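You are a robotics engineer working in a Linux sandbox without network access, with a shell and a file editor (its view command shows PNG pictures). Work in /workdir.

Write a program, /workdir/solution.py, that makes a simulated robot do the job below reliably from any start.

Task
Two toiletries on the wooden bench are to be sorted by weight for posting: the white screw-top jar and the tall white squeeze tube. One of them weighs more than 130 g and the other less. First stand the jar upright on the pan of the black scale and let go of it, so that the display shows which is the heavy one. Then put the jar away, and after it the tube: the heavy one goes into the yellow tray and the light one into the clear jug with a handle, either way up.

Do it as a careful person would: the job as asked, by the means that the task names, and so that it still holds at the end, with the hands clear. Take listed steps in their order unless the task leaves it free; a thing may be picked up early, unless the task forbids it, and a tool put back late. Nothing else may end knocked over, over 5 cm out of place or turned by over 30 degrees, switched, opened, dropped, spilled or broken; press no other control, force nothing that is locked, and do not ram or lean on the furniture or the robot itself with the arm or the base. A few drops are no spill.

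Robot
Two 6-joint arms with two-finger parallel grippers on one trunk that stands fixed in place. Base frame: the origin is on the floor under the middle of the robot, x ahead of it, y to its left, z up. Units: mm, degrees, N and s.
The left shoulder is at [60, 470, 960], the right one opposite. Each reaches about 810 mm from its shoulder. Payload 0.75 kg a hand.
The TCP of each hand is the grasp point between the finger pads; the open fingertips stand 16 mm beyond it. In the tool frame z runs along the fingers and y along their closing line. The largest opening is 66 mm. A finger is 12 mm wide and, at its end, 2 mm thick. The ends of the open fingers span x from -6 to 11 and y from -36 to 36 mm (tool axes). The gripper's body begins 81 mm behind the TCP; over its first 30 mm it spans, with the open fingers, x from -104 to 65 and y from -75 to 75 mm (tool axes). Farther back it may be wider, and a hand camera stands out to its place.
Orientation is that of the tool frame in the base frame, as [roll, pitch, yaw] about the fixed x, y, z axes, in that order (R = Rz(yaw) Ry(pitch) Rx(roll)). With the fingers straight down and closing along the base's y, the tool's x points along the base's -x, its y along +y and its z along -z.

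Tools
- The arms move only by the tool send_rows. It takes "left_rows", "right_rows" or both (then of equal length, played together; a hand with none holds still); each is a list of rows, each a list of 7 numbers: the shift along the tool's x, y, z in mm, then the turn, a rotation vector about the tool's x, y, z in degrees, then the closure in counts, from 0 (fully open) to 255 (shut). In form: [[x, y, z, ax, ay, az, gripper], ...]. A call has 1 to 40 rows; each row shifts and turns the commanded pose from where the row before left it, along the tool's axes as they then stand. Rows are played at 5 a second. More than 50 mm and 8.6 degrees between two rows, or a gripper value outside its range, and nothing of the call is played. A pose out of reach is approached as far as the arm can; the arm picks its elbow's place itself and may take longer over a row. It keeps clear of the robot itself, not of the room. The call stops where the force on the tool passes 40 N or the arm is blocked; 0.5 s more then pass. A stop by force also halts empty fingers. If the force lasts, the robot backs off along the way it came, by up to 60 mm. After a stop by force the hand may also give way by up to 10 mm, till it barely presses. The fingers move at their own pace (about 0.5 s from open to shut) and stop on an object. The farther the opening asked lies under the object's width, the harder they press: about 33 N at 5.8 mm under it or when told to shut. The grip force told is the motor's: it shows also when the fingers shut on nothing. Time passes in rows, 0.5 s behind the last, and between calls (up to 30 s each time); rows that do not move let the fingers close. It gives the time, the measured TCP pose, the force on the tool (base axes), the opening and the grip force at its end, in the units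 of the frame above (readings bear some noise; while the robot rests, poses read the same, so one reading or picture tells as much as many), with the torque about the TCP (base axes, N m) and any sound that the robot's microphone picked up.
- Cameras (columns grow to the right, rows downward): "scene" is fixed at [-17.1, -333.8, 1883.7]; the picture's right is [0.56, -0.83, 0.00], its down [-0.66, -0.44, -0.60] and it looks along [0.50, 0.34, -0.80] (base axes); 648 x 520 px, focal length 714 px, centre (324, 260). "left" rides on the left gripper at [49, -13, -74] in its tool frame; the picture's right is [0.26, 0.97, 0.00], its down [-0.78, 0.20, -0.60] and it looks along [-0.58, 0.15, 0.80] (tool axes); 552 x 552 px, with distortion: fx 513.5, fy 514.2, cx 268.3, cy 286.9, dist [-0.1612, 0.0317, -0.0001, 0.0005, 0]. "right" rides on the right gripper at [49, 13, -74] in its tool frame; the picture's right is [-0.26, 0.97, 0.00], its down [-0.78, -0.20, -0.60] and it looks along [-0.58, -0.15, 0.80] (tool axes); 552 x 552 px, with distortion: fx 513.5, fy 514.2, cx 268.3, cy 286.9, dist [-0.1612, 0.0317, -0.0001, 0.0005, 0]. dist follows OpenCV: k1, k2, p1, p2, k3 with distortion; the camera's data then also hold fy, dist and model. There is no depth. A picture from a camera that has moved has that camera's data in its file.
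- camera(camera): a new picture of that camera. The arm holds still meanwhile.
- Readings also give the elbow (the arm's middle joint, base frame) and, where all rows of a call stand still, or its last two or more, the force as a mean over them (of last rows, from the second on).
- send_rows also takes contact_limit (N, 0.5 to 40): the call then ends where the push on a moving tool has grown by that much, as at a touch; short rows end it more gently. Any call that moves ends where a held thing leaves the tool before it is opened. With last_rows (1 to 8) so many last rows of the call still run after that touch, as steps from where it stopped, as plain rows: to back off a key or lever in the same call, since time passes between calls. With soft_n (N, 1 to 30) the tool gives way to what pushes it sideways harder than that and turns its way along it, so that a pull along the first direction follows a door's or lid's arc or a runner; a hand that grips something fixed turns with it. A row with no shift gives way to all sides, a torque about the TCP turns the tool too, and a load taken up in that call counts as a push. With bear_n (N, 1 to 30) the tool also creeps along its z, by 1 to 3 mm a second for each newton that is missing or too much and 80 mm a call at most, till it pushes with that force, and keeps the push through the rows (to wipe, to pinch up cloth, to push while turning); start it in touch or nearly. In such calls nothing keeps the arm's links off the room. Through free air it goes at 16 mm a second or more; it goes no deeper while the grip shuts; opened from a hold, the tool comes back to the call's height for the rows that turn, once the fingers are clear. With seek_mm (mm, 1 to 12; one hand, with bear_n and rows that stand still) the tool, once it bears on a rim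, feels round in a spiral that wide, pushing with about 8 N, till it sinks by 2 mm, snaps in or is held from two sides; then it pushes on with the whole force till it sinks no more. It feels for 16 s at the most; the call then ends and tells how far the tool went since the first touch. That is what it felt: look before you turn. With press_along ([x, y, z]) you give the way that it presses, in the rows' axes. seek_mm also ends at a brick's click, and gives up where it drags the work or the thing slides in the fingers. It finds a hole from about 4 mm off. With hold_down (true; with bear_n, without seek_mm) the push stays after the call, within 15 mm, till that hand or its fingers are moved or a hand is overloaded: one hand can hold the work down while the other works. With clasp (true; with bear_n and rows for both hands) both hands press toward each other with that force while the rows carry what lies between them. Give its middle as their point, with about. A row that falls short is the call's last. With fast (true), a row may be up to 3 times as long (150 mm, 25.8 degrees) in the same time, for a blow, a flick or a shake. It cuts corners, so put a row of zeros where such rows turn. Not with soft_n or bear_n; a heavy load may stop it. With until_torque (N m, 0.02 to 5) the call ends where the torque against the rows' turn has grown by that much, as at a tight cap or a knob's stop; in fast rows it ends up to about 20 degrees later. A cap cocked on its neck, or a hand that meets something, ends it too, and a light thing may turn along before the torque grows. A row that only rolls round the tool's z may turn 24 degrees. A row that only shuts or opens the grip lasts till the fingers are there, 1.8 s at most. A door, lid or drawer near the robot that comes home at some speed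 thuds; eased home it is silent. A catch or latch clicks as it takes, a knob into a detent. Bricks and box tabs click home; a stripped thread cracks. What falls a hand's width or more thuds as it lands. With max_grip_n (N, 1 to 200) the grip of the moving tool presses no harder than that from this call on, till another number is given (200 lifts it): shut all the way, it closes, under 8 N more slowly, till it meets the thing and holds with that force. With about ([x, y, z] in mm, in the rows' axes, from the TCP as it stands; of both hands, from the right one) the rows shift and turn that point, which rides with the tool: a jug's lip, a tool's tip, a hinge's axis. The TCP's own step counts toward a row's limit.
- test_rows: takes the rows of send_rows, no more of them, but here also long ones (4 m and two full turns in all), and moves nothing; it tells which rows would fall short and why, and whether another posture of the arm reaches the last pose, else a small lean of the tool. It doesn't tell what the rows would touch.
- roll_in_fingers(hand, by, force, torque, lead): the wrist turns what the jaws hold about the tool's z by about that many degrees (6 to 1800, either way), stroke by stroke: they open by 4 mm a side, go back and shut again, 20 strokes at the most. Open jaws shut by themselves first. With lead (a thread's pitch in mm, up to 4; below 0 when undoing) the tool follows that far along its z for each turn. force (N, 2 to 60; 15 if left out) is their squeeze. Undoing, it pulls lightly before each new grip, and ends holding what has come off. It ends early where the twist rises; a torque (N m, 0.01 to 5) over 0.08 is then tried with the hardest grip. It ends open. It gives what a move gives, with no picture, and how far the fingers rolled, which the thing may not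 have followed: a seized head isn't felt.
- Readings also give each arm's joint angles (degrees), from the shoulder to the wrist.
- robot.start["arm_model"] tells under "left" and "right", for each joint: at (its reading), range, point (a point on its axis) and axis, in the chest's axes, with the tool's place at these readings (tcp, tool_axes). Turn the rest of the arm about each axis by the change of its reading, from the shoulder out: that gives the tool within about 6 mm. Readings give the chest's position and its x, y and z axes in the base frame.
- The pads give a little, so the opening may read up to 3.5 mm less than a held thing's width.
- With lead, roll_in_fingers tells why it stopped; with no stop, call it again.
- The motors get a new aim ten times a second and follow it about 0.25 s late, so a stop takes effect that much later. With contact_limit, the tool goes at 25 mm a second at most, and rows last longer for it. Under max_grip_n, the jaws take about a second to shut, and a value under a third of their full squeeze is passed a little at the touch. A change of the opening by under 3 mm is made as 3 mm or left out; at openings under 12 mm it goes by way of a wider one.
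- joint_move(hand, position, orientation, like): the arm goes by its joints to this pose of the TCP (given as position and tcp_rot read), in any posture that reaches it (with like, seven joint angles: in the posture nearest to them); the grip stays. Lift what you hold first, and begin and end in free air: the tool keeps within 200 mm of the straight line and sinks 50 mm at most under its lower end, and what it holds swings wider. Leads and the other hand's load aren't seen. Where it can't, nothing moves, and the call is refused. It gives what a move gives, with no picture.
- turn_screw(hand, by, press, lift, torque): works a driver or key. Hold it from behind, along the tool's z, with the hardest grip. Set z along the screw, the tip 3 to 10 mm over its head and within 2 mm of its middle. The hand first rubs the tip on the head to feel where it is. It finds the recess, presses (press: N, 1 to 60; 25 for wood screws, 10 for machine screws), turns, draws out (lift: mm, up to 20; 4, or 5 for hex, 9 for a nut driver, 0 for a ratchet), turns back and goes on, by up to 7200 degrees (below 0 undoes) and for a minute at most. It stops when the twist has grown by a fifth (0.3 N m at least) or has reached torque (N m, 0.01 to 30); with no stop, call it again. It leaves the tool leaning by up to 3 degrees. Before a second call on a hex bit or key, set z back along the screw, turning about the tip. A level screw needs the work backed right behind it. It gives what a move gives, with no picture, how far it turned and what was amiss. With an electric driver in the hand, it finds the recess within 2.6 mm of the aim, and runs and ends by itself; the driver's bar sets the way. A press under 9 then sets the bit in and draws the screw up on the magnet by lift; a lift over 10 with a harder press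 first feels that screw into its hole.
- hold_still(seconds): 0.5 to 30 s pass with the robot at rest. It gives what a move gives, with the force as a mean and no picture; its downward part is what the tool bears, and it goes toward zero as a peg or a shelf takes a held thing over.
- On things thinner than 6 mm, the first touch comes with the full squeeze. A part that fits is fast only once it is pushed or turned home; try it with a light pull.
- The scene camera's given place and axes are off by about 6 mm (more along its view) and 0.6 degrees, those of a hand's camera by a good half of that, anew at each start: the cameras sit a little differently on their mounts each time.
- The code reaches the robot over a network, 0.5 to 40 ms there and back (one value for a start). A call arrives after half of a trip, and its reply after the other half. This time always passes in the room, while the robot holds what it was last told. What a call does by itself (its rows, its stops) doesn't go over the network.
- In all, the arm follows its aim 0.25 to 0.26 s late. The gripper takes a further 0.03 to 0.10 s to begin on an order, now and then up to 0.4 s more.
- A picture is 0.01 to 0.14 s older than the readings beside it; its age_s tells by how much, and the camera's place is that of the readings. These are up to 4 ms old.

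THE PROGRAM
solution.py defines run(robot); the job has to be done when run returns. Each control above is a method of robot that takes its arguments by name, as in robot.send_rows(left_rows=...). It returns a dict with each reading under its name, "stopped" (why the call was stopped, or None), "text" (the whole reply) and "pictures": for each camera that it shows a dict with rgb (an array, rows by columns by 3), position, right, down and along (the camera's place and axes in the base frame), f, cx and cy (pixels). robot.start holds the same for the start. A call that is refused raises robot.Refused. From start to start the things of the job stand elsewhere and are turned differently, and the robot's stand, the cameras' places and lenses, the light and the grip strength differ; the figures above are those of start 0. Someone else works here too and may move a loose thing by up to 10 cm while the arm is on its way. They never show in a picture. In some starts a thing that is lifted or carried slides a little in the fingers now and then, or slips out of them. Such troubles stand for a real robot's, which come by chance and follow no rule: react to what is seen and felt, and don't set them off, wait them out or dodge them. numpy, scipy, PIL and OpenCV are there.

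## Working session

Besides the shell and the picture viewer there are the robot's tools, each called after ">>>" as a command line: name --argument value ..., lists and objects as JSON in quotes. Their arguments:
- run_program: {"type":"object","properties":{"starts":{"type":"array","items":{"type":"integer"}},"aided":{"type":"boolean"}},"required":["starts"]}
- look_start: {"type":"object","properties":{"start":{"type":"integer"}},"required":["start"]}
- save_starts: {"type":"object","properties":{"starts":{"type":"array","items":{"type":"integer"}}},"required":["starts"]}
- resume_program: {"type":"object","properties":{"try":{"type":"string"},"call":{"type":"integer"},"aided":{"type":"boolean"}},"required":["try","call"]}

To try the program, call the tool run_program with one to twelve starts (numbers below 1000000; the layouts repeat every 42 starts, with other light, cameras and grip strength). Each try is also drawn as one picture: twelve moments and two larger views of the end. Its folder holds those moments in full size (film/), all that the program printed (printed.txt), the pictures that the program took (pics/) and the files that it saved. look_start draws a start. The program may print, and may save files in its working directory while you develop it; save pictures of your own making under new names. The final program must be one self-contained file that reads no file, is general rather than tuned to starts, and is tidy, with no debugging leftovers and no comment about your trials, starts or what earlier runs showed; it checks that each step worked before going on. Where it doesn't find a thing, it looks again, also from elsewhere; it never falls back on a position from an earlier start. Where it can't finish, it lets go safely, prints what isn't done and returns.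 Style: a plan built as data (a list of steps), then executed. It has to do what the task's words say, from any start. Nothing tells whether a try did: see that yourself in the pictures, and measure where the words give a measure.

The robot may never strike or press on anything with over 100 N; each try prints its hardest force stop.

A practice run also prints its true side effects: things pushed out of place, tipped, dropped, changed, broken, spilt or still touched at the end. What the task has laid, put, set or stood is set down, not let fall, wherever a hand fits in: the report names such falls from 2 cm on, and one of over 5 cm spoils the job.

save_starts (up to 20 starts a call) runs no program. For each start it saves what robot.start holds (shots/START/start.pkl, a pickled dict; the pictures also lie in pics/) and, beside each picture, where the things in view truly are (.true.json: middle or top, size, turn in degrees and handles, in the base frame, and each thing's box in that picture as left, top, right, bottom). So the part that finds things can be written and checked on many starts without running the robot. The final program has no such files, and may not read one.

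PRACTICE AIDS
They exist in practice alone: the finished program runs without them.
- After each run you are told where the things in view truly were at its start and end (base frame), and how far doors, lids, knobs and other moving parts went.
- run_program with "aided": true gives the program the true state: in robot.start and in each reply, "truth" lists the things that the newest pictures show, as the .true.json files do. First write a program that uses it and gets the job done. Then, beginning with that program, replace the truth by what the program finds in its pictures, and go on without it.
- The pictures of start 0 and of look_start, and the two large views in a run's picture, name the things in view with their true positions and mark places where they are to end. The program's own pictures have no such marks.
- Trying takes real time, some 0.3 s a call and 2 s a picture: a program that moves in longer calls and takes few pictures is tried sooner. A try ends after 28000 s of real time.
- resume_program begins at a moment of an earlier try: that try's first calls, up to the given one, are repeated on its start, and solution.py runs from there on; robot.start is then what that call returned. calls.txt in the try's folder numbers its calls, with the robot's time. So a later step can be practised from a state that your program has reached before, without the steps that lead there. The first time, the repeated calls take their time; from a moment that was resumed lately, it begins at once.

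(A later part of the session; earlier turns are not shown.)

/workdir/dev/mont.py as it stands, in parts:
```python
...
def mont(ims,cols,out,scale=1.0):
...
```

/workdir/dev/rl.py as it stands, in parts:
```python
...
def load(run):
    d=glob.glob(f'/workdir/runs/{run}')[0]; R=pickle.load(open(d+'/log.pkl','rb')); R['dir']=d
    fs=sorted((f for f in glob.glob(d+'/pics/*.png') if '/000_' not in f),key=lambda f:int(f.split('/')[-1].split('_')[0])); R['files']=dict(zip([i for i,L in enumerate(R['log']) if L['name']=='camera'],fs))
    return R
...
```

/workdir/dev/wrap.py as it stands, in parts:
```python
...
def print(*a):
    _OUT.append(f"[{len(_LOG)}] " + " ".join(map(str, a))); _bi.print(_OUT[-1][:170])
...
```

>>> run_program --starts '[136,137,138,139,140,141,142,143,144,145,146,147]'

```text
start 136: the program ran to its end; ended at 829 s after 352 calls; force stops 0; side effects: none; picture: runs/031_start136/film.png
truly, at the start (base frame, mm): vitamin jar middle [410.0, -50.0, 951.0], turned 90.0 degrees; dosing scale pan top [598.0, 20.0, 918.0], turned -90.0 degrees; pocket finds tray inside top [520.0, -180.0, 904.0], turned -180.0 degrees; hand cream tube middle [400.0, 90.0, 990.0], turned 90.0 degrees; measuring jug middle [520.0, 198.0, 963.0], turned 90.0 degrees; door key middle [340.0, 460.0, 901.0], turned 130.0 degrees; coin middle [340.0, 520.0, 901.0], turned 90.0 degrees; coat button middle [340.0, 590.0, 902.0], turned 90.0 degrees; sorting bench right drawer middle [499.0, 437.0, 781.0], slid to 0.0 (shut 0.0, open 336.0); ultraviolet steriliser start button middle [662.0, 390.0, 918.0], slid to -0.0 (shut 0.0, open 3.0); pocket finds tray middle [520.0, -180.0, 920.0], turned -180.0 degrees; toothbrush middle [564.0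, 732.0, 906.0], turned -158.0 degrees
truly, at the end (base frame, mm): vitamin jar middle [585.0, 10.0, 969.0], turned 72.0 degrees; dosing scale pan top [619.0, 26.0, 918.0], turned -82.0 degrees; pocket finds tray inside top [520.0, -205.0, 904.0], turned -179.0 degrees; hand cream tube middle [400.0, 90.0, 990.0], turned 90.0 degrees; measuring jug middle [520.0, 198.0, 963.0], turned 90.0 degrees; coat button middle [340.0, 590.0, 902.0], turned 90.0 degrees; coin middle [340.0, 520.0, 901.0], turned 90.0 degrees; clothes peg middle [328.0, 899.0, 905.0], turned 101.0 degrees; clothes peg jaw middle [338.0, 899.0, 905.0], turned to -0.0 degrees (shut 0.0, open 20.0); door key middle [340.0, 460.0, 901.0], turned 130.0 degrees; clothes peg jaw middle [338.0, 999.0, 905.0], turned to -0.0 degrees (shut 0.0, open 20.0)
truly, parts that move: sorting bench right drawer slides from 0 (shut) to 336 (open) mm: 0 at the start, 0 to 0 on the way, 0 at the end; ultraviolet steriliser start button slides from 0 (shut) to 3 (open) mm: -0 at the start, -0 to -0 on the way, -0 at the end; clothes peg jaw turns from 0 (shut) to 20 (open) degrees: -0 at the start, -0 to -0 on the way, -0 at the end; clothes peg jaw turns from 0 (shut) to 20 (open) degrees: -0 at the start, -0 to -0 on the way, -0 at the end; dosing scale tare button slides from 0 (shut) to 2 (open) mm: -0 at the start, -0 to 0.4 on the way, -0 at the end; sorting bench far right drawer slides from 0 (shut) to 336 (open) mm: 0 at the start, 0 to 0 on the way, 0 at the end; clothes peg jaw turns from 0 (shut) to 20 (open) degrees: -0 at the start, -0 to -0 on the way, -0 at the end; travel soap case lid turns from 0 (shut) to 120 (open) degrees: -0 at the start, -0 to -0 on the way, -0 at the end
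Setback at 'stand the jar on the scale': the jar slid in the fingers
Setback at 'stand the jar on the scale': something on the bench was moved
Setback at 'read the jar's weight': the display cannot be read
Setback at 'read the jar's weight': the display cannot be read
Setback at 'read the jar's weight': the display cannot be read
Setback at 'read the jar's weight': the display cannot be read
Setback at 'read the jar's weight': the display cannot be read
Setback at 'read the jar's weight': the display cannot be read
Setback at 'read the jar's weight': the display cannot be read
Setback at 'read the jar's weight': the display cannot be read
Not done: read the jar's weight; put the jar away; put the tube away; see that both are where they belong

start 137: the program ran to its end; ended at 207 s after 143 calls; force stops 0; side effects: none; picture: runs/031_start137/film.png
truly, at the start (base frame, mm): vitamin jar middle [410.0, 0.0, 951.0], turned 90.0 degrees; dosing scale pan top [598.0, 70.0, 918.0], turned -90.0 degrees; pocket finds tray inside top [520.0, -130.0, 904.0], turned -180.0 degrees; hand cream tube middle [400.0, 140.0, 990.0], turned 90.0 degrees; measuring jug middle [520.0, 248.0, 963.0], turned 90.0 degrees; vitamin jar lid middle [410.0, 0.0, 998.0], turned 90.0 degrees; dosing scale tare button middle [494.0, 15.0, 919.0], slid to -0.0 (shut 0.0, open 2.0); dosing scale middle [580.0, 70.0, 909.0], turned -90.0 degrees
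truly, at the end (base frame, mm): vitamin jar middle [541.0, -132.0, 955.0], turned 88.0 degrees; dosing scale pan top [598.0, 70.0, 918.0], turned -90.0 degrees; pocket finds tray inside top [520.0, -130.0, 904.0], turned 180.0 degrees; hand cream tube middle [518.0, 267.0, 994.0], turned 160.0 degrees; measuring jug middle [520.0, 248.0, 963.0], turned 90.0 degrees
truly, parts that move: dosing scale tare button slides from 0 (shut) to 2 (open) mm: -0 at the start, -0 to -0 on the way, -0 at the end; sorting bench far right drawer slides from 0 (shut) to 336 (open) mm: 0 at the start, 0 to 0 on the way, 0 at the end; travel soap case lid turns from 0 (shut) to 120 (open) degrees: -0 at the start, -0 to -0 on the way, -0 at the end; mending chest ribbon drawer slides from 0 (shut) to 125 (open) mm: 0 at the start, 0 to 0 on the way, 0 at the end; mending chest spare soap drawer slides from 0 (shut) to 125 (open) mm: 0 at the start, 0 to 0 on the way, 0 at the end; ultraviolet steriliser start button slides from 0 (shut) to 3 (open) mm: -0 at the start, -0 to -0 on the way, -0 at the end; mending chest thimbles drawer slides from 0 (shut) to 125 (open) mm: 0 at the start, 0 to 0 on the way, 0 at the end; mending chest elastic drawer slides from 0 (shut) to 125 (open) mm: 0 at the start, 0 to 0 on the way, 0 at the end
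The scale shows 161 g for the jar.
Setback at 'put the tube away': the tube slid in the fingers
Done: the jar is in the tray, the tube is in the jug

start 138: the program ran to its end; ended at 181 s after 126 calls; force stops 0; side effects: none; picture: runs/031_start138/film.png
truly, at the start (base frame, mm): vitamin jar middle [460.0, -50.0, 951.0], turned 90.0 degrees; dosing scale pan top [648.0, 20.0, 918.0], turned -90.0 degrees; pocket finds tray inside top [570.0, -180.0, 904.0], turned -180.0 degrees; hand cream tube middle [450.0, 90.0, 990.0], turned 90.0 degrees; measuring jug middle [570.0, 198.0, 963.0], turned 90.0 degrees; door key middle [390.0, 460.0, 901.0], turned 130.0 degrees; coin middle [390.0, 520.0, 901.0], turned 90.0 degrees; coat button middle [390.0, 590.0, 902.0], turned 90.0 degrees
truly, at the end (base frame, mm): vitamin jar middle [571.0, -169.0, 955.0], turned 172.0 degrees; dosing scale pan top [648.0, 20.0, 918.0], turned -90.0 degrees; pocket finds tray inside top [570.0, -180.0, 904.0], turned 180.0 degrees; hand cream tube middle [572.0, 218.0, 994.0], turned 147.0 degrees; measuring jug middle [570.0, 198.0, 963.0], turned 90.0 degrees; coat button middle [390.0, 590.0, 902.0], turned 90.0 degrees; coin middle [390.0, 520.0, 901.0], turned 90.0 degrees; clothes peg middle [378.0, 899.0, 905.0], turned 101.0 degrees; door key middle [390.0, 460.0, 901.0], turned 130.0 degrees
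truly, parts that move: dosing scale tare button slides from 0 (shut) to 2 (open) mm: -0 at the start, -0 to -0 on the way, -0 at the end; sorting bench far right drawer slides from 0 (shut) to 336 (open) mm: 0 at the start, 0 to 0 on the way, 0 at the end; travel soap case lid turns from 0 (shut) to 120 (open) degrees: -0 at the start, -0 to -0 on the way, -0 at the end; mending chest ribbon drawer slides from 0 (shut) to 125 (open) mm: 0 at the start, 0 to 0 on the way, 0 at the end; mending chest elastic drawer slides from 0 (shut) to 125 (open) mm: 0 at the start, 0 to 0 on the way, 0 at the end; hand vacuum power button slides from 0 (shut) to 2 (open) mm: -0 at the start, -0 to -0 on the way, -0 at the end; clothes peg jaw turns from 0 (shut) to 20 (open) degrees: -0 at the start, -0 to -0 on the way, -0 at the end; sorting bench right drawer slides from 0 (shut) to 336 (open) mm: 0 at the start, 0 to 0 on the way, 0 at the end
The scale shows 161 g for the jar.
Done: the jar is in the tray, the tube is in the jug

start 139: the program ran to its end; ended at 219 s after 141 calls; force stops 1, the hardest at 40 N; side effects: none; picture: runs/031_start139/film.png
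truly, at the start (base frame, mm): vitamin jar middle [460.0, 0.0, 951.0], turned 90.0 degrees; dosing scale pan top [648.0, 70.0, 918.0], turned -90.0 degrees; pocket finds tray inside top [570.0, -130.0, 904.0], turned -180.0 degrees; hand cream tube middle [450.0, 140.0, 990.0], turned 90.0 degrees; measuring jug middle [570.0, 248.0, 963.0], turned 90.0 degrees; vitamin jar lid middle [460.0, 0.0, 998.0], turned 90.0 degrees; dosing scale tare button middle [544.0, 15.0, 919.0], slid to -0.0 (shut 0.0, open 2.0)
truly, at the end (base frame, mm): vitamin jar middle [592.0, -131.0, 955.0], turned 104.0 degrees; dosing scale pan top [648.0, 70.0, 918.0], turned -90.0 degrees; pocket finds tray inside top [570.0, -130.0, 904.0], turned -180.0 degrees; hand cream tube middle [573.0, 264.0, 994.0], turned 160.0 degrees; measuring jug middle [570.0, 248.0, 963.0], turned 90.0 degrees; coat button middle [390.0, 640.0, 902.0], turned 90.0 degrees; coin middle [390.0, 570.0, 901.0], turned 90.0 degrees; door key middle [390.0, 510.0, 901.0], turned 130.0 degrees; clothes peg middle [378.0, 949.0, 905.0], turned 101.0 degrees; clothes peg jaw middle [388.0, 949.0, 905.0], turned to -0.0 degrees (shut 0.0, open 20.0)
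truly, parts that move: dosing scale tare button slides from 0 (shut) to 2 (open) mm: -0 at the start, -0 to -0 on the way, -0 at the end; clothes peg jaw turns from 0 (shut) to 20 (open) degrees: -0 at the start, -0 to -0 on the way, -0 at the end; sorting bench far right drawer slides from 0 (shut) to 336 (open) mm: 0 at the start, 0 to 0 on the way, 0 at the end; travel soap case lid turns from 0 (shut) to 120 (open) degrees: -0 at the start, -0 to -0 on the way, -0 at the end; mending chest ribbon drawer slides from 0 (shut) to 125 (open) mm: 0 at the start, 0 to 0 on the way, 0 at the end; mending chest elastic drawer slides from 0 (shut) to 125 (open) mm: 0 at the start, 0 to 0 on the way, 0 at the end; hand vacuum power button slides from 0 (shut) to 2 (open) mm: -0 at the start, -0 to -0 on the way, -0 at the end; sorting bench right drawer slides from 0 (shut) to 336 (open) mm: 0 at the start, 0 to 0 on the way, 0 at the end
The scale shows 161 g for the jar.
Setback at 'put the jar away': the right arm stopped in row 5 (right hand): the held thing left the tool; the commanded pose is now the measured one
Setback at 'put the jar away': the right arm stopped in row 4 (right hand): the force on the tool passed its limit at 40 N (the readings are from after the stop); the commanded pose is now the measured one
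Done: the jar is in the tray, the tube is in the jug

start 140: the program ran to its end; ended at 162 s after 123 calls; force stops 0; side effects: none; picture: runs/031_start140/film.png
truly, at the start (base frame, mm): vitamin jar middle [410.0, -50.0, 951.0], turned 90.0 degrees; dosing scale pan top [598.0, 20.0, 918.0], turned -90.0 degrees; pocket finds tray inside top [520.0, -180.0, 904.0], turned -180.0 degrees; hand cream tube middle [400.0, 90.0, 990.0], turned 90.0 degrees; measuring jug middle [520.0, 198.0, 963.0], turned 90.0 degrees; door key middle [340.0, 460.0, 901.0], turned 130.0 degrees; coin middle [340.0, 520.0, 901.0], turned 90.0 degrees; coat button middle [340.0, 590.0, 902.0], turned 90.0 degrees; sorting bench right drawer middle [499.0, 437.0, 781.0], slid to 0.0 (shut 0.0, open 336.0); pocket finds tray middle [520.0, -180.0, 920.0], turned -180.0 degrees; ultraviolet steriliser start button middle [662.0, 390.0, 918.0], slid to -0.0 (shut 0.0, open 3.0); toothbrush middle [564.0, 732.0, 906.0], turned -158.0 degrees
truly, at the end (base frame, mm): vitamin jar middle [542.0, -179.0, 955.0], turned 82.0 degrees; dosing scale pan top [598.0, 20.0, 918.0], turned -90.0 degrees; pocket finds tray inside top [520.0, -180.0, 904.0], turned -180.0 degrees; hand cream tube middle [523.0, 222.0, 994.0], turned 150.0 degrees; measuring jug middle [520.0, 198.0, 963.0], turned 90.0 degrees
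truly, parts that move: sorting bench right drawer slides from 0 (shut) to 336 (open) mm: 0 at the start, 0 to 0 on the way, 0 at the end; ultraviolet steriliser start button slides from 0 (shut) to 3 (open) mm: -0 at the start, -0 to -0 on the way, -0 at the end; dosing scale tare button slides from 0 (shut) to 2 (open) mm: -0 at the start, -0 to -0 on the way, -0 at the end; sorting bench far right drawer slides from 0 (shut) to 336 (open) mm: 0 at the start, 0 to 0 on the way, 0 at the end; travel soap case lid turns from 0 (shut) to 120 (open) degrees: -0 at the start, -0 to -0 on the way, -0 at the end; hand vacuum power button slides from 0 (shut) to 2 (open) mm: -0 at the start, -0 to -0 on the way, -0 at the end; mending chest elastic drawer slides from 0 (shut) to 125 (open) mm: 0 at the start, 0 to 0 on the way, 0 at the end; mending chest ribbon drawer slides from 0 (shut) to 125 (open) mm: 0 at the start, 0 to 0 on the way, 0 at the end
The scale shows 161 g for the jar.
Done: the jar is in the tray, the tube is in the jug

start 141: the program ran to its end; ended at 161 s after 121 calls; force stops 0; side effects: none; picture: runs/031_start141/film.png
truly, at the start (base frame, mm): vitamin jar middle [410.0, -50.0, 951.0], turned 90.0 degrees; dosing scale pan top [598.0, 20.0, 918.0], turned -90.0 degrees; pocket finds tray inside top [520.0, -180.0, 904.0], turned -180.0 degrees; hand cream tube middle [400.0, 90.0, 990.0], turned 90.0 degrees; measuring jug middle [520.0, 198.0, 963.0], turned 90.0 degrees; door key middle [340.0, 460.0, 901.0], turned 130.0 degrees; coin middle [340.0, 520.0, 901.0], turned 90.0 degrees; coat button middle [340.0, 590.0, 902.0], turned 90.0 degrees; sorting bench right drawer middle [499.0, 437.0, 781.0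], slid to 0.0 (shut 0.0, open 336.0); pocket finds tray middle [520.0, -180.0, 920.0], turned -180.0 degrees; ultraviolet steriliser start button middle [662.0, 390.0, 918.0], slid to -0.0 (shut 0.0, open 3.0); toothbrush middle [564.0, 732.0, 906.0], turned -158.0 degrees
truly, at the end (base frame, mm): vitamin jar middle [522.0, -180.0, 955.0], turned 79.0 degrees; dosing scale pan top [598.0, 20.0, 918.0], turned -90.0 degrees; pocket finds tray inside top [520.0, -180.0, 904.0], turned -180.0 degrees; hand cream tube middle [521.0, 222.0, 994.0], turned 151.0 degrees; measuring jug middle [520.0, 198.0, 963.0], turned 90.0 degrees; coat button middle [340.0, 590.0, 902.0], turned 90.0 degrees; coin middle [340.0, 520.0, 901.0], turned 90.0 degrees; clothes peg jaw middle [338.0, 899.0, 905.0], turned to -0.0 degrees (shut 0.0, open 20.0); door key middle [340.0, 460.0, 901.0], turned 130.0 degrees; clothes peg jaw middle [338.0, 999.0, 905.0], turned to -0.0 degrees (shut 0.0, open 20.0)
truly, parts that move: sorting bench right drawer slides from 0 (shut) to 336 (open) mm: 0 at the start, 0 to 0 on the way, 0 at the end; ultraviolet steriliser start button slides from 0 (shut) to 3 (open) mm: -0 at the start, -0 to -0 on the way, -0 at the end; clothes peg jaw turns from 0 (shut) to 20 (open) degrees: -0 at the start, -0 to -0 on the way, -0 at the end; clothes peg jaw turns from 0 (shut) to 20 (open) degrees: -0 at the start, -0 to -0 on the way, -0 at the end; dosing scale tare button slides from 0 (shut) to 2 (open) mm: -0 at the start, -0 to -0 on the way, -0 at the end; sorting bench far right drawer slides from 0 (shut) to 336 (open) mm: 0 at the start, 0 to 0 on the way, 0 at the end; travel soap case lid turns from 0 (shut) to 120 (open) degrees: -0 at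 the start, -0 to -0 on the way, -0 at the end; clothes peg jaw turns from 0 (shut) to 20 (open) degrees: -0 at the start, -0 to -0 on the way, -0 at the end
The scale shows 161 g for the jar.
Done: the jar is in the tray, the tube is in the jug

start 142: the program ran to its end; ended at 161 s after 119 calls; force stops 0; side effects: none; picture: runs/031_start142/film.png
truly, at the start (base frame, mm): vitamin jar middle [410.0, -50.0, 951.0], turned 90.0 degrees; dosing scale pan top [598.0, 20.0, 918.0], turned -90.0 degrees; pocket finds tray inside top [520.0, -180.0, 904.0], turned -180.0 degrees; hand cream tube middle [400.0, 90.0, 990.0], turned 90.0 degrees; measuring jug middle [520.0, 198.0, 963.0], turned 90.0 degrees; door key middle [340.0, 460.0, 901.0], turned 130.0 degrees; coin middle [340.0, 520.0, 901.0], turned 90.0 degrees; coat button middle [340.0, 590.0, 902.0], turned 90.0 degrees; sorting bench right drawer middle [499.0, 437.0, 781.0], slid to 0.0 (shut 0.0, open 336.0); ultraviolet steriliser start button middle [662.0, 390.0, 918.0], slid to -0.0 (shut 0.0, open 3.0); pocket finds tray middle [520.0, -180.0, 920.0], turned -180.0 degrees; toothbrush middle [564.0, 732.0, 906.0], turned -158.0 degrees
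truly, at the end (base frame, mm): vitamin jar middle [544.0, -181.0, 955.0], turned 44.0 degrees; dosing scale pan top [598.0, 20.0, 918.0], turned -90.0 degrees; pocket finds tray inside top [520.0, -180.0, 904.0], turned -180.0 degrees; hand cream tube middle [520.0, 221.0, 994.0], turned 151.0 degrees; measuring jug middle [520.0, 198.0, 963.0], turned 90.0 degrees
truly, parts that move: sorting bench right drawer slides from 0 (shut) to 336 (open) mm: 0 at the start, 0 to 0 on the way, 0 at the end; ultraviolet steriliser start button slides from 0 (shut) to 3 (open) mm: -0 at the start, -0 to -0 on the way, -0 at the end; dosing scale tare button slides from 0 (shut) to 2 (open) mm: -0 at the start, -0 to -0 on the way, -0 at the end; sorting bench far right drawer slides from 0 (shut) to 336 (open) mm: 0 at the start, 0 to 0 on the way, 0 at the end; travel soap case lid turns from 0 (shut) to 120 (open) degrees: -0 at the start, -0 to -0 on the way, -0 at the end; mending chest elastic drawer slides from 0 (shut) to 125 (open) mm: 0 at the start, 0 to 0 on the way, 0 at the end; mending chest ribbon drawer slides from 0 (shut) to 125 (open) mm: 0 at the start, 0 to 0 on the way, 0 at the end; mending chest pegs drawer slides from 0 (shut) to 125 (open) mm: 0 at the start, 0 to 0 on the way, 0 at the end
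The scale shows 161 g for the jar.
Done: the jar is in the tray, the tube is in the jug

start 143: the program ran to its end; ended at 228 s after 177 calls; force stops 0; side effects: none; picture: runs/031_start143/film.png
truly, at the start (base frame, mm): vitamin jar middle [410.0, -50.0, 951.0], turned 90.0 degrees; dosing scale pan top [598.0, 20.0, 918.0], turned -90.0 degrees; pocket finds tray inside top [520.0, -180.0, 904.0], turned -180.0 degrees; hand cream tube middle [400.0, 90.0, 990.0], turned 90.0 degrees; measuring jug middle [520.0, 198.0, 963.0], turned 90.0 degrees; door key middle [340.0, 460.0, 901.0], turned 130.0 degrees; coin middle [340.0, 520.0, 901.0], turned 90.0 degrees; coat button middle [340.0, 590.0, 902.0], turned 90.0 degrees; sorting bench right drawer middle [499.0, 437.0, 781.0], slid to 0.0 (shut 0.0, open 336.0); pocket finds tray middle [520.0, -180.0, 920.0], turned -180.0 degrees; ultraviolet steriliser start button middle [662.0, 390.0, 918.0], slid to -0.0 (shut 0.0, open 3.0); toothbrush middle [564.0, 732.0, 906.0], turned -158.0 degrees
truly, at the end (base frame, mm): vitamin jar middle [542.0, -181.0, 955.0], turned 39.0 degrees; dosing scale pan top [598.0, 20.0, 918.0], turned -90.0 degrees; pocket finds tray inside top [520.0, -180.0, 904.0], turned -180.0 degrees; hand cream tube middle [524.0, 220.0, 994.0], turned 151.0 degrees; measuring jug middle [520.0, 198.0, 963.0], turned 90.0 degrees
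truly, parts that move: sorting bench right drawer slides from 0 (shut) to 336 (open) mm: 0 at the start, 0 to 0 on the way, 0 at the end; ultraviolet steriliser start button slides from 0 (shut) to 3 (open) mm: -0 at the start, -0 to -0 on the way, -0 at the end; dosing scale tare button slides from 0 (shut) to 2 (open) mm: -0 at the start, -0 to -0 on the way, -0 at the end; sorting bench far right drawer slides from 0 (shut) to 336 (open) mm: 0 at the start, 0 to 0 on the way, 0 at the end; travel soap case lid turns from 0 (shut) to 120 (open) degrees: -0 at the start, -0 to -0 on the way, -0 at the end; mending chest elastic drawer slides from 0 (shut) to 125 (open) mm: 0 at the start, 0 to 0 on the way, 0 at the end; mending chest ribbon drawer slides from 0 (shut) to 125 (open) mm: 0 at the start, 0 to 0 on the way, 0 at the end; hand vacuum power button slides from 0 (shut) to 2 (open) mm: -0 at the start, -0 to -0 on the way, -0 at the end
The scale shows 161 g for the jar.
Setback at 'put the tube away': the tube slid in the fingers
Setback at 'put the tube away': the tube slid in the fingers
Done: the jar is in the tray, the tube is in the jug

start 144: the program ran to its end; ended at 191 s after 145 calls; force stops 0; side effects: none; picture: runs/031_start144/film.png
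truly, at the start (base frame, mm): vitamin jar middle [410.0, -50.0, 951.0], turned 90.0 degrees; dosing scale pan top [598.0, 20.0, 918.0], turned -90.0 degrees; pocket finds tray inside top [520.0, -180.0, 904.0], turned -180.0 degrees; hand cream tube middle [400.0, 90.0, 990.0], turned 90.0 degrees; measuring jug middle [520.0, 198.0, 963.0], turned 90.0 degrees; door key middle [340.0, 460.0, 901.0], turned 130.0 degrees; coin middle [340.0, 520.0, 901.0], turned 90.0 degrees; coat button middle [340.0, 590.0, 902.0], turned 90.0 degrees; sorting bench right drawer middle [499.0, 437.0, 781.0], slid to 0.0 (shut 0.0, open 336.0); pocket finds tray middle [520.0, -180.0, 920.0], turned -180.0 degrees; ultraviolet steriliser start button middle [662.0, 390.0, 918.0], slid to -0.0 (shut 0.0, open 3.0); toothbrush middle [564.0, 732.0, 906.0], turned -158.0 degrees
truly, at the end (base frame, mm): vitamin jar middle [522.0, -180.0, 955.0], turned 99.0 degrees; dosing scale pan top [598.0, 20.0, 918.0], turned -90.0 degrees; pocket finds tray inside top [520.0, -180.0, 904.0], turned -180.0 degrees; hand cream tube middle [524.0, 217.0, 994.0], turned 150.0 degrees; measuring jug middle [520.0, 198.0, 963.0], turned 90.0 degrees; coat button middle [340.0, 590.0, 902.0], turned 90.0 degrees; coin middle [340.0, 520.0, 901.0], turned 90.0 degrees; clothes peg jaw middle [338.0, 899.0, 905.0], turned to -0.0 degrees (shut 0.0, open 20.0); door key middle [340.0, 460.0, 901.0], turned 130.0 degrees; clothes peg jaw middle [338.0, 999.0, 905.0], turned to -0.0 degrees (shut 0.0, open 20.0)
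truly, parts that move: sorting bench right drawer slides from 0 (shut) to 336 (open) mm: 0 at the start, 0 to 0 on the way, 0 at the end; ultraviolet steriliser start button slides from 0 (shut) to 3 (open) mm: -0 at the start, -0 to -0 on the way, -0 at the end; clothes peg jaw turns from 0 (shut) to 20 (open) degrees: -0 at the start, -0 to -0 on the way, -0 at the end; clothes peg jaw turns from 0 (shut) to 20 (open) degrees: -0 at the start, -0 to -0 on the way, -0 at the end; dosing scale tare button slides from 0 (shut) to 2 (open) mm: -0 at the start, -0 to -0 on the way, -0 at the end; sorting bench far right drawer slides from 0 (shut) to 336 (open) mm: 0 at the start, 0 to 0 on the way, 0 at the end; travel soap case lid turns from 0 (shut) to 120 (open) degrees: -0 at the start, -0 to -0 on the way, -0 at the end; hand vacuum power button slides from 0 (shut) to 2 (open) mm: -0 at the start, -0 to -0 on the way, -0 at the end
The scale shows 161 g for the jar.
Setback at 'put the jar away': the jar slid in the fingers
Done: the jar is in the tray, the tube is in the jug

start 145: the program ran to its end; ended at 157 s after 121 calls; force stops 0; side effects: none; picture: runs/031_start145/film.png
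truly, at the start (base frame, mm): vitamin jar middle [410.0, -100.0, 951.0], turned 90.0 degrees; dosing scale pan top [598.0, -30.0, 918.0], turned -90.0 degrees; pocket finds tray inside top [520.0, -230.0, 904.0], turned -180.0 degrees; hand cream tube middle [400.0, 40.0, 990.0], turned 90.0 degrees; measuring jug middle [520.0, 148.0, 963.0], turned 90.0 degrees; coin middle [340.0, 470.0, 901.0], turned 90.0 degrees; door key middle [340.0, 410.0, 901.0], turned 130.0 degrees; coat button middle [340.0, 540.0, 902.0], turned 90.0 degrees; pocket finds tray middle [520.0, -230.0, 920.0], turned -180.0 degrees; vitamin jar lid middle [410.0, -100.0, 998.0], turned 90.0 degrees; toothbrush middle [564.0, 682.0, 906.0], turned -158.0 degrees; sorting bench right drawer middle [499.0, 387.0, 781.0], slid to 0.0 (shut 0.0, open 336.0)
truly, at the end (base frame, mm): vitamin jar middle [523.0, -232.0, 955.0], turned 69.0 degrees; dosing scale pan top [598.0, -30.0, 918.0], turned -90.0 degrees; pocket finds tray inside top [520.0, -230.0, 904.0], turned -180.0 degrees; hand cream tube middle [522.0, 174.0, 994.0], turned 146.0 degrees; measuring jug middle [520.0, 148.0, 963.0], turned 90.0 degrees; clothes peg middle [328.0, 849.0, 905.0], turned 101.0 degrees; coat button middle [340.0, 540.0, 902.0], turned 90.0 degrees; coin middle [340.0, 470.0, 901.0], turned 90.0 degrees; clothes peg middle [328.0, 949.0, 905.0], turned 95.0 degrees; door key middle [340.0, 410.0, 901.0], turned 130.0 degrees
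truly, parts that move: sorting bench right drawer slides from 0 (shut) to 336 (open) mm: 0 at the start, 0 to 0 on the way, 0 at the end; dosing scale tare button slides from 0 (shut) to 2 (open) mm: -0 at the start, -0 to -0 on the way, -0 at the end; sorting bench far right drawer slides from 0 (shut) to 336 (open) mm: 0 at the start, 0 to 0 on the way, 0 at the end; travel soap case lid turns from 0 (shut) to 120 (open) degrees: -0 at the start, -0 to -0 on the way, -0 at the end; mending chest elastic drawer slides from 0 (shut) to 125 (open) mm: 0 at the start, 0 to 0 on the way, 0 at the end; mending chest ribbon drawer slides from 0 (shut) to 125 (open) mm: 0 at the start, 0 to 0 on the way, 0 at the end; ultraviolet steriliser start button slides from 0 (shut) to 3 (open) mm: -0 at the start, -0 to -0 on the way, -0 at the end; ultraviolet steriliser lid turns from 0 (shut) to 100 (open) degrees: -0 at the start, -0 to -0 on the way, -0 at the end
The scale shows 161 g for the jar.
Done: the jar is in the tray, the tube is in the jug

start 146: the program ran to its end; ended at 158 s after 121 calls; force stops 0; side effects: none; picture: runs/031_start146/film.png
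truly, at the start (base frame, mm): vitamin jar middle [410.0, -50.0, 951.0], turned 90.0 degrees; dosing scale pan top [598.0, 20.0, 918.0], turned -90.0 degrees; pocket finds tray inside top [520.0, -180.0, 904.0], turned -180.0 degrees; hand cream tube middle [400.0, 90.0, 990.0], turned 90.0 degrees; measuring jug middle [520.0, 198.0, 963.0], turned 90.0 degrees; door key middle [340.0, 460.0, 901.0], turned 130.0 degrees; coin middle [340.0, 520.0, 901.0], turned 90.0 degrees; coat button middle [340.0, 590.0, 902.0], turned 90.0 degrees; sorting bench right drawer middle [499.0, 437.0, 781.0], slid to 0.0 (shut 0.0, open 336.0); pocket finds tray middle [520.0, -180.0, 920.0], turned -180.0 degrees; ultraviolet steriliser start button middle [662.0, 390.0, 918.0], slid to -0.0 (shut 0.0, open 3.0); toothbrush middle [564.0, 732.0, 906.0], turned -158.0 degrees
truly, at the end (base frame, mm): vitamin jar middle [541.0, -178.0, 955.0], turned 51.0 degrees; dosing scale pan top [598.0, 20.0, 918.0], turned -90.0 degrees; pocket finds tray inside top [520.0, -180.0, 904.0], turned -180.0 degrees; hand cream tube middle [519.0, 218.0, 994.0], turned 149.0 degrees; measuring jug middle [520.0, 198.0, 963.0], turned 90.0 degrees
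truly, parts that move: sorting bench right drawer slides from 0 (shut) to 336 (open) mm: 0 at the start, 0 to 0 on the way, 0 at the end; ultraviolet steriliser start button slides from 0 (shut) to 3 (open) mm: -0 at the start, -0 to -0 on the way, -0 at the end; dosing scale tare button slides from 0 (shut) to 2 (open) mm: -0 at the start, -0 to -0 on the way, -0 at the end; sorting bench far right drawer slides from 0 (shut) to 336 (open) mm: 0 at the start, 0 to 0 on the way, 0 at the end; travel soap case lid turns from 0 (shut) to 120 (open) degrees: -0 at the start, -0 to -0 on the way, -0 at the end; hand vacuum power button slides from 0 (shut) to 2 (open) mm: -0 at the start, -0 to -0 on the way, -0 at the end; mending chest elastic drawer slides from 0 (shut) to 125 (open) mm: 0 at the start, 0 to 0 on the way, 0 at the end; mending chest ribbon drawer slides from 0 (shut) to 125 (open) mm: 0 at the start, 0 to 0 on the way, 0 at the end
The scale shows 161 g for the jar.
Done: the jar is in the tray, the tube is in the jug

start 147: the program ran to its end; ended at 163 s after 121 calls; force stops 0; side effects: none; picture: runs/031_start147/film.png
truly, at the start (base frame, mm): vitamin jar middle [410.0, -100.0, 951.0], turned 90.0 degrees; dosing scale pan top [598.0, -30.0, 918.0], turned -90.0 degrees; pocket finds tray inside top [520.0, -230.0, 904.0], turned -180.0 degrees; hand cream tube middle [400.0, 40.0, 990.0], turned 90.0 degrees; measuring jug middle [520.0, 148.0, 963.0], turned 90.0 degrees; coin middle [340.0, 470.0, 901.0], turned 90.0 degrees; door key middle [340.0, 410.0, 901.0], turned 130.0 degrees; coat button middle [340.0, 540.0, 902.0], turned 90.0 degrees; pocket finds tray middle [520.0, -230.0, 920.0], turned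 -180.0 degrees; vitamin jar lid middle [410.0, -100.0, 998.0], turned 90.0 degrees; toothbrush middle [564.0, 682.0, 906.0], turned -158.0 degrees; sorting bench right drawer middle [499.0, 387.0, 781.0], slid to 0.0 (shut 0.0, open 336.0)
truly, at the end (base frame, mm): vitamin jar middle [545.0, -235.0, 955.0], turned 47.0 degrees; dosing scale pan top [598.0, -30.0, 918.0], turned -90.0 degrees; pocket finds tray inside top [520.0, -230.0, 904.0], turned -180.0 degrees; hand cream tube middle [517.0, 175.0, 994.0], turned 147.0 degrees; measuring jug middle [520.0, 148.0, 963.0], turned 90.0 degrees; door key middle [340.0, 410.0, 901.0], turned 130.0 degrees
truly, parts that move: sorting bench right drawer slides from 0 (shut) to 336 (open) mm: 0 at the start, 0 to 0 on the way, 0 at the end; sorting bench far right drawer slides from 0 (shut) to 336 (open) mm: 0 at the start, 0 to 0 on the way, 0 at the end; dosing scale tare button slides from 0 (shut) to 2 (open) mm: -0 at the start, -0 to -0 on the way, -0 at the end; travel soap case lid turns from 0 (shut) to 120 (open) degrees: -0 at the start, -0 to -0 on the way, -0 at the end; hand vacuum power button slides from 0 (shut) to 2 (open) mm: -0 at the start, -0 to -0 on the way, -0 at the end; mending chest elastic drawer slides from 0 (shut) to 125 (open) mm: 0 at the start, 0 to 0 on the way, 0 at the end; mending chest ribbon drawer slides from 0 (shut) to 125 (open) mm: 0 at the start, 0 to 0 on the way, 0 at the end; ultraviolet steriliser start button slides from 0 (shut) to 3 (open) mm: -0 at the start, -0 to -0 on the way, -0 at the end
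The scale shows 161 g for the jar.
Done: the jar is in the tray, the tube is in the jug
```

View /workdir/runs/031_start136/film.png

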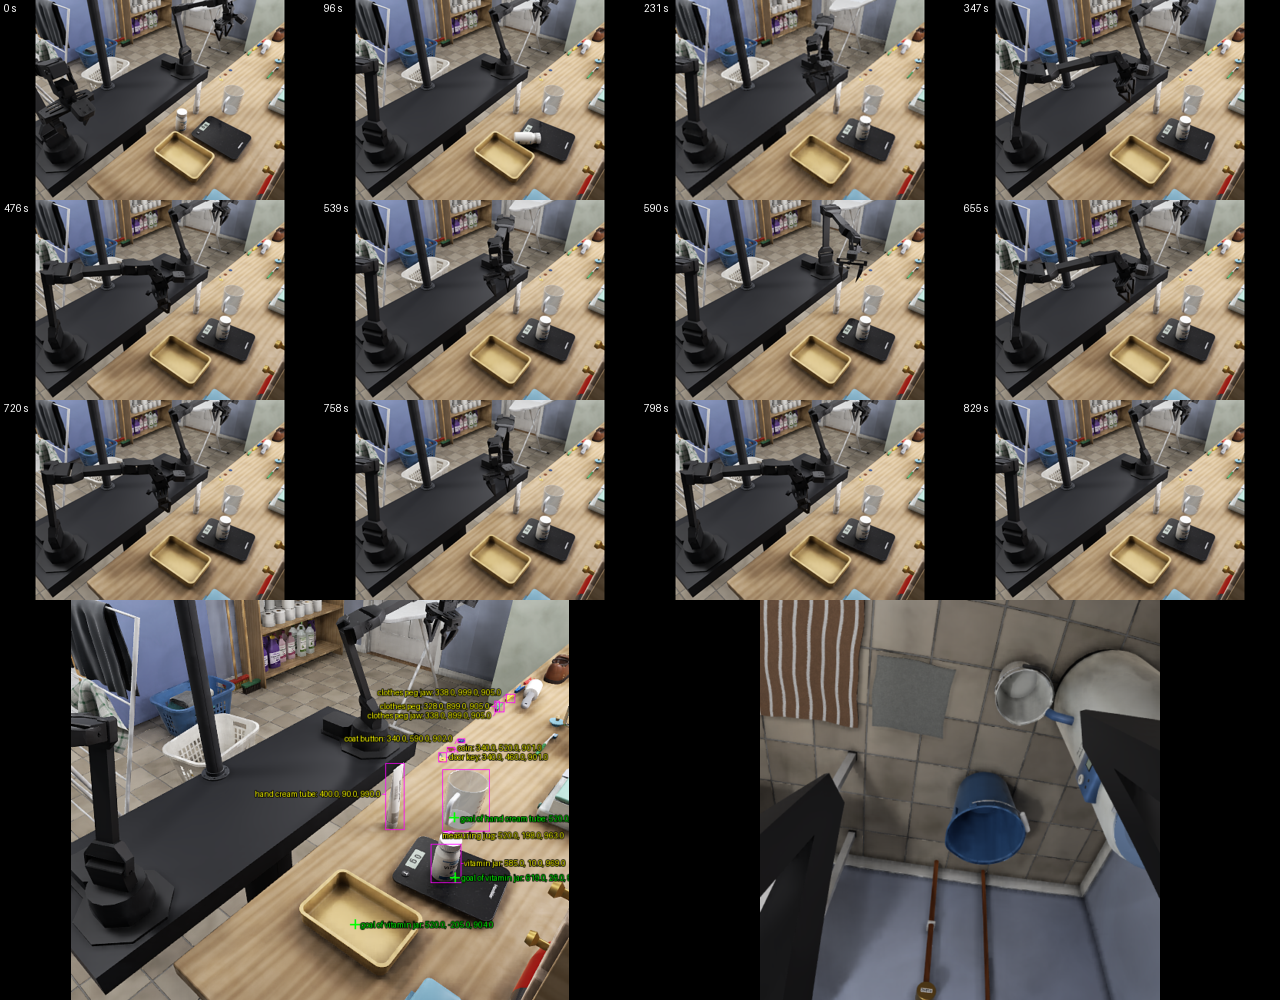

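```bash
cd /workdir && cp -r src dev/src_bak_4 && cp solution.py dev/final_v1.py && cd runs/031_start136 && ls pics | grep png | tr '\n' ' ' | cut -c1-1500; echo; cat ../../dev/rp.py | head -50; cat ../../dev/mont.py | head -30
```

```text
000_left.png 000_right.png 000_scene.png 004_scene.png 005_scene.png 008_scene.png 009_right.png 012_scene.png 013_right.png 016_right.png 018_right.png 022_scene.png 023_right.png 035_scene.png 038_scene.png 039_right.png 041_scene.png 042_right.png 044_right.png 048_right.png 051_scene.png 052_right.png 055_scene.png 056_right.png 058_scene.png 059_right.png 062_scene.png 063_right.png 085_scene.png 088_scene.png 089_right.png 103_scene.png 105_scene.png 106_right.png 108_scene.png 109_right.png 111_right.png 114_right.png 118_scene.png 119_right.png 123_scene.png 124_right.png 139_scene.png 141_scene.png 142_right.png 144_scene.png 145_right.png 148_right.png 150_right.png 153_scene.png 154_right.png 157_scene.png 158_right.png 172_scene.png 173_scene.png 175_scene.png 176_right.png 180_scene.png 181_left.png 185_scene.png 186_right.png 189_scene.png 190_left.png 193_scene.png 194_right.png 197_scene.png 198_left.png 200_scene.png 202_scene.png 203_right.png 206_scene.png 207_left.png 210_scene.png 211_right.png 214_scene.png 215_left.png 218_scene.png 219_right.png 222_scene.png 223_left.png 225_scene.png 227_scene.png 228_right.png 231_scene.png 232_left.png 235_scene.png 236_right.png 239_scene.png 240_left.png 243_scene.png 244_right.png 247_scene.png 248_left.png 250_scene.png 252_scene.png 253_right.png 256_scene.png 257_left.png 260_scene.png 261_right.png 264_scene.png 265_left.png 268_scene.png 269_right.png 272_scene.png 273_left.png 275_scene.png 277_scene.png 2

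"""replay a log's perception with the current source"""
from c1 import *
class Fake:
    def __init__(s,R): s.start=R['start']; s.R=R; s.i=0
    def camera(s,camera):
        o=dict(s.R['log'][s.i]['reply']); o['pictures']={camera:pic(s.R,s.i)[1]}; return o
    def send_rows(s,**k): return s.R['log'][s.i]['reply']
IMS=[]
def replay(run,verbose=False,show=()):
    R=load(run); T=truths(R); F=Fake(R); J=Job(F); arms={a.side:a for a in J.arms}; out=[]; naim=0
    for i,L in enumerate(R['log']):
        F.i=i; w=L['where']; st=after(R,i)
        if L['name']=='send_rows':
            a=arms[[k for k in L['args'] if k.endswith('_rows')][0][:-5]]; c=st['arms'][a.side]['cargo']
            if c and not a.cargo: J.grip(a,c); J.grasp=Grasp(a,HOLDS[c][0],None,None,0)
            a.take_readings(L['reply'])
            if a.cargo and not c:
                J.bench.frames[a.cargo]=st['frames'][a.cargo]; a.cargo=None
            if 'travel' in w: naim=0
            continue
        c=L['args']['camera']
        if c=='scene':
            J.look_at_scene()
            if J.first_scene is None: J.bench.calibrate(J.scene); J.first_scene,J.bench.first_frames=J.scene,dict(J.bench.frames)
            out+=[f'{i+1}:{t}' for t in getattr(J.bench,'trace',[])]; J.bench.trace=[]
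            continue
        a=arms[c]; tgt=None
        if 'pick' in w and not a.cargo:
            name=next((x['state']['arms'][c]['cargo'] for x in R['log'][i:] if x['state']['arms'][c]['cargo']),'tube')
            naim+='aim' in w; tgt=name if naim<=1 else None
        if 'read_scale' in w: tgt='scale'
        a.reading=camera_pose(L['reply']['pictures'][c])@inverse(a.given_mount); h0=a.hand; d0=a.doubt(); vw=J.look_from_hand(a,tgt); d=difference(h0,a.hand)
        if i+1 in show:
            im=vw.rgb.astype(np.uint8).copy()
            for n,f in J.bench.frames.items(): draw(im,vw,KINDS[n].shape,f,step=2)
            if a.cargo: draw(im,vw,KINDS[a.cargo].shape,a.hand@a.in_hand,(0,255,0),step=0.3)
            im=im[::-1,::-1].copy(); cv2.putText(im,str(i+1),(5,22),0,0.7,(255,255,0),2); IMS.append(im)
            print(i+1,d.round(1),a.offsets.round(1),{n:round(J.bench.judge(vw,n,f).support,2) for n,f in J.bench.frames.items()})
        s=f"{i+1}{c[0]} in {np.linalg.norm(d[:3]):.0f}/{np.linalg.norm(d[3:]):.1f}"
        if verbose: s+=f" ({d0[:3].max():.0f}/{d0[3:].max():.1f})"
        if a.cargo:
            n=a.cargo; f=a.hand@a.in_hand; e=apply(f,(0,0,51 if n=='jar' else 90)); fr=J.bench.frames
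            near=min((k for k in ('scale','tray','jug') if k in fr and k in T[i]),key=lambda k:np.linalg.norm(fr[k][:2,3]-e[:2]))
            dd=(T[i][n][2]-(T[i][near][0][:3,3]-fr[near][:3,3])-e).round().astype(int)
            s+=f" E{dd} t{T[i][n][1]}/{np.degrees(np.arccos(min(1,f[2,2]))):.0f}"
            pass
        if verbose or (np.linalg.norm(d[:3])>6 and d0[0]<10) or (a.cargo and np.abs(dd).max()>4): out.append(s)
    print(run,('\n  ' if verbose else ' | ').join(out))
if __name__=='__main__':
    if sys.argv[1]=='s': replay(sys.argv[2],False,list(map(int,sys.argv[3:]))); mont(IMS,3,'/workdir/dev/m1.png',0.8)
import sys,pickle,numpy as np,cv2
def mont(ims,cols,out,scale=1.0):
    h=max(i.shape[0] for i in ims); w=max(i.shape[1] for i in ims)
    rows=(len(ims)+cols-1)//cols
    M=np.zeros((rows*h,cols*w,3),np.uint8)
    for k,i in enumerate(ims):
        if i.ndim==2: i=np.dstack([i]*3)
        M[k//cols*h:k//cols*h+i.shape[0],k%cols*w:k%cols*w+i.shape[1]]=i
    if scale!=1: M=cv2.resize(M,None,fx=scale,fy=scale,interpolation=cv2.INTER_AREA if scale<1 else cv2.INTER_CUBIC)
    cv2.imwrite(out,M[...,::-1])
if __name__=='__main__':
    ims=[]
    for i in sys.argv[2:]:
        s=pickle.load(open(f'shots/{i}/start.pkl','rb'))
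        im=s['pictures']['scene']['rgb'].copy()
        cv2.putText(im,i,(5,25),0,0.9,(255,0,0),2)
        ims.append(im)
    mont(ims,3,sys.argv[1])
```

```bash
cd /workdir/dev && cat > pm.py <<'E'
import sys,cv2,glob,numpy as np
from mont import mont
run=sys.argv[1]; cols=int(sys.argv[2]); ims=[]
for k in sys.argv[3:]:
    f=glob.glob(f'/workdir/runs/{run}/pics/{int(k):03d}_*.png')[0]; im=cv2.imread(f)[...,::-1]
    if 'scene' in f:
        import json; j=json.load(open(f[:-3]+'json')); P=np.array([540,-30,940])-j['position']
        z=P@j['along']; c=np.array([P@j['right'],P@j['down']])*j['f']/z+[j['cx'],j['cy']]
        im=cv2.resize(cv2.getRectSubPix(np.ascontiguousarray(im),(230,230),tuple(c)),(552,552),interpolation=cv2.INTER_CUBIC)
    else: im=im[::-1,::-1].copy()
    cv2.putText(im,k,(5,28),0,1,(255,0,0),2); ims.append(im)
mont(ims,cols,'/workdir/dev/m1.png',0.6)
E
python3 pm.py 031_start136 4 51 58 62 63 85 89 103 109 114 118 123 139 153 172 176 181
```

```text
(no output)
```

View /workdir/dev/m1.png

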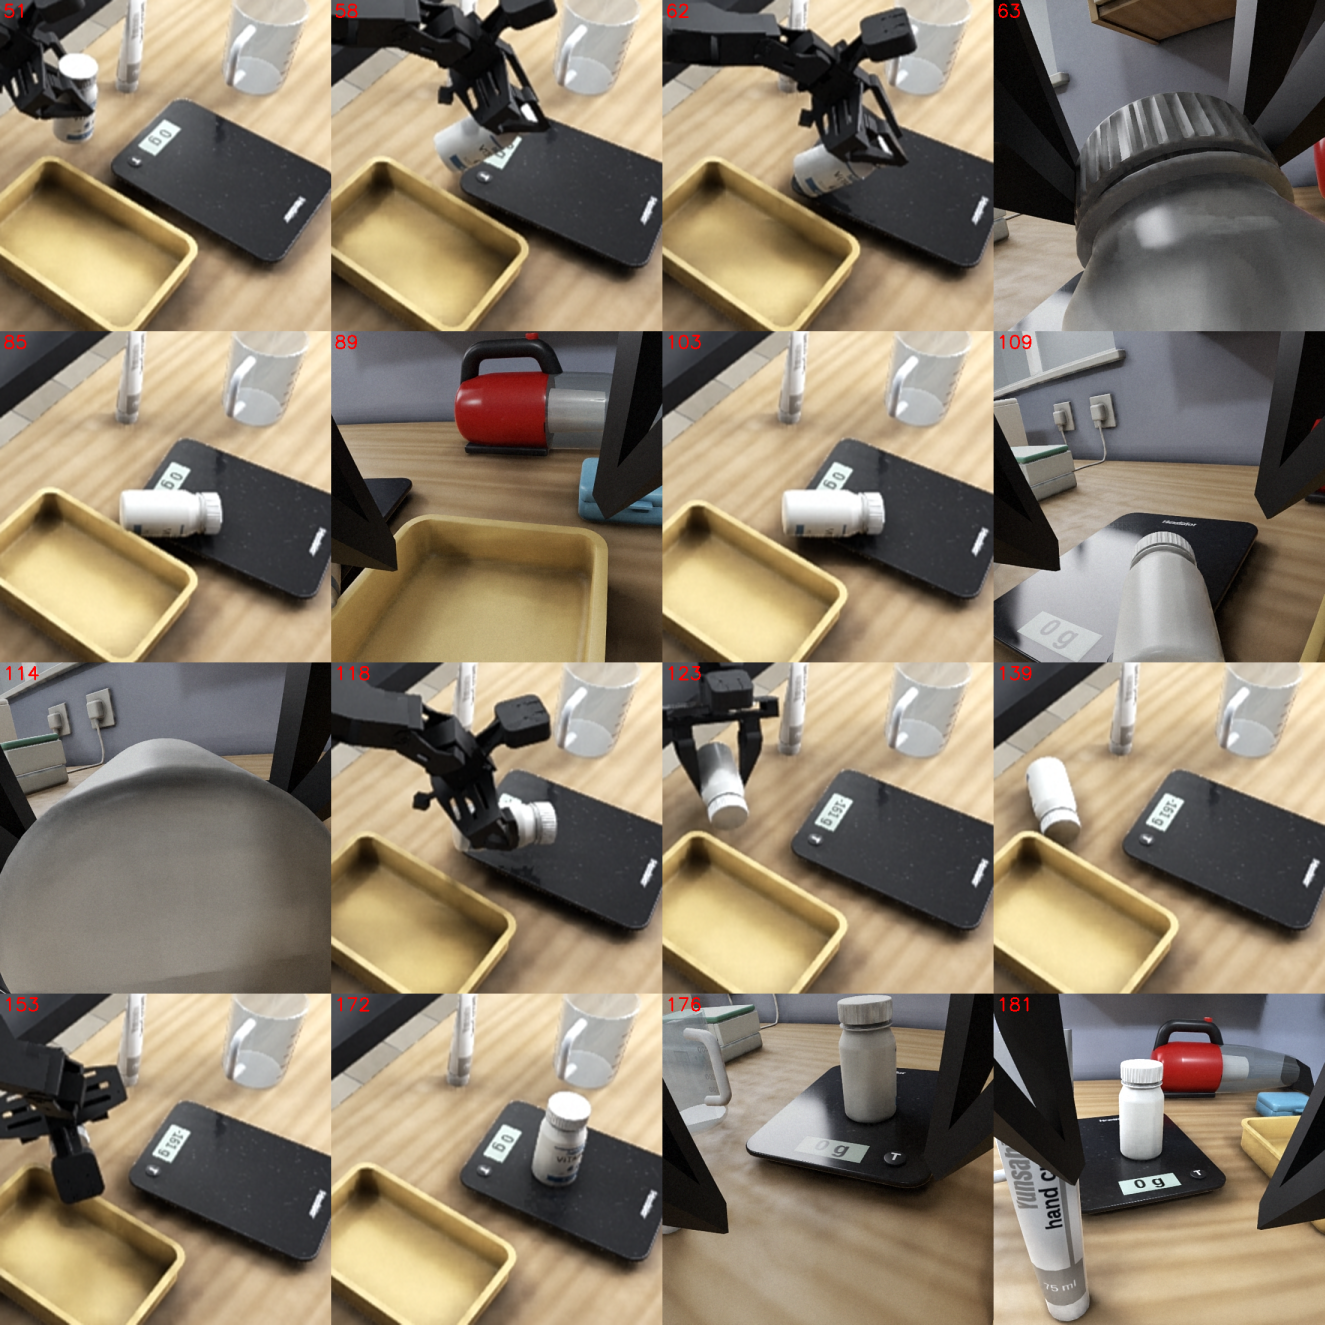

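```bash
cd /workdir/dev && python3 pm.py 031_start136 4 22 23 48 51 52 55 56 59 && sed -n '19,34p;46,66p' ../runs/031_start136/calls.txt | tr '\n' ';'; for k in 018 023 048 052 056 059 063; do python3 -c "
import json;j=json.load(open('/workdir/runs/031_start136/pics/${k}_right.json'));print('$k',j['position'],j['along'])"; done
```

```text
19 29.5 s camera;20 31.1 s send_rows;21 31.8 s send_rows;22 32.6 s send_rows;23 33.3 s send_rows;24 34.1 s send_rows;25 34.8 s send_rows;26 36.0 s send_rows;27 38.1 s send_rows;28 44.5 s send_rows;29 44.5 s camera;30 49.7 s send_rows;31 49.7 s camera;32 49.8 s camera;33 53.5 s send_rows;34 53.5 s camera;46 67.2 s send_rows;47 67.2 s camera;48 67.7 s camera;49 69.8 s send_rows;50 69.8 s camera;51 70.0 s camera;52 72.3 s send_rows;53 73.1 s send_rows;54 73.1 s camera;55 73.3 s camera;56 74.8 s send_rows;57 75.6 s send_rows;58 76.3 s send_rows;59 77.1 s send_rows;60 77.8 s send_rows;61 78.5 s send_rows;62 79.3 s send_rows;63 80.0 s send_rows;64 80.8 s send_rows;65 81.5 s send_rows;66 82.3 s send_rows;018 [342.7, -99.9, 964.0] [0.9199, 0.3919, -0.0121]
023 [342.9, -99.4, 995.4] [0.922, 0.3868, -0.0164]
048 [354.7, -114.4, 974.2] [0.768, 0.6321, -0.103]
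052 [355.1, -114.9, 1003.9] [0.7668, 0.6332, -0.1058]
056 [501.6, -75.6, 1014.5] [0.7917, 0.6, -0.1147]
059 [493.8, -82.3, 1047.1] [0.7902, 0.6021, -0.1152]
063 [523.0, -62.2, 1014.5] [0.8912, 0.4396, -0.1124]
```

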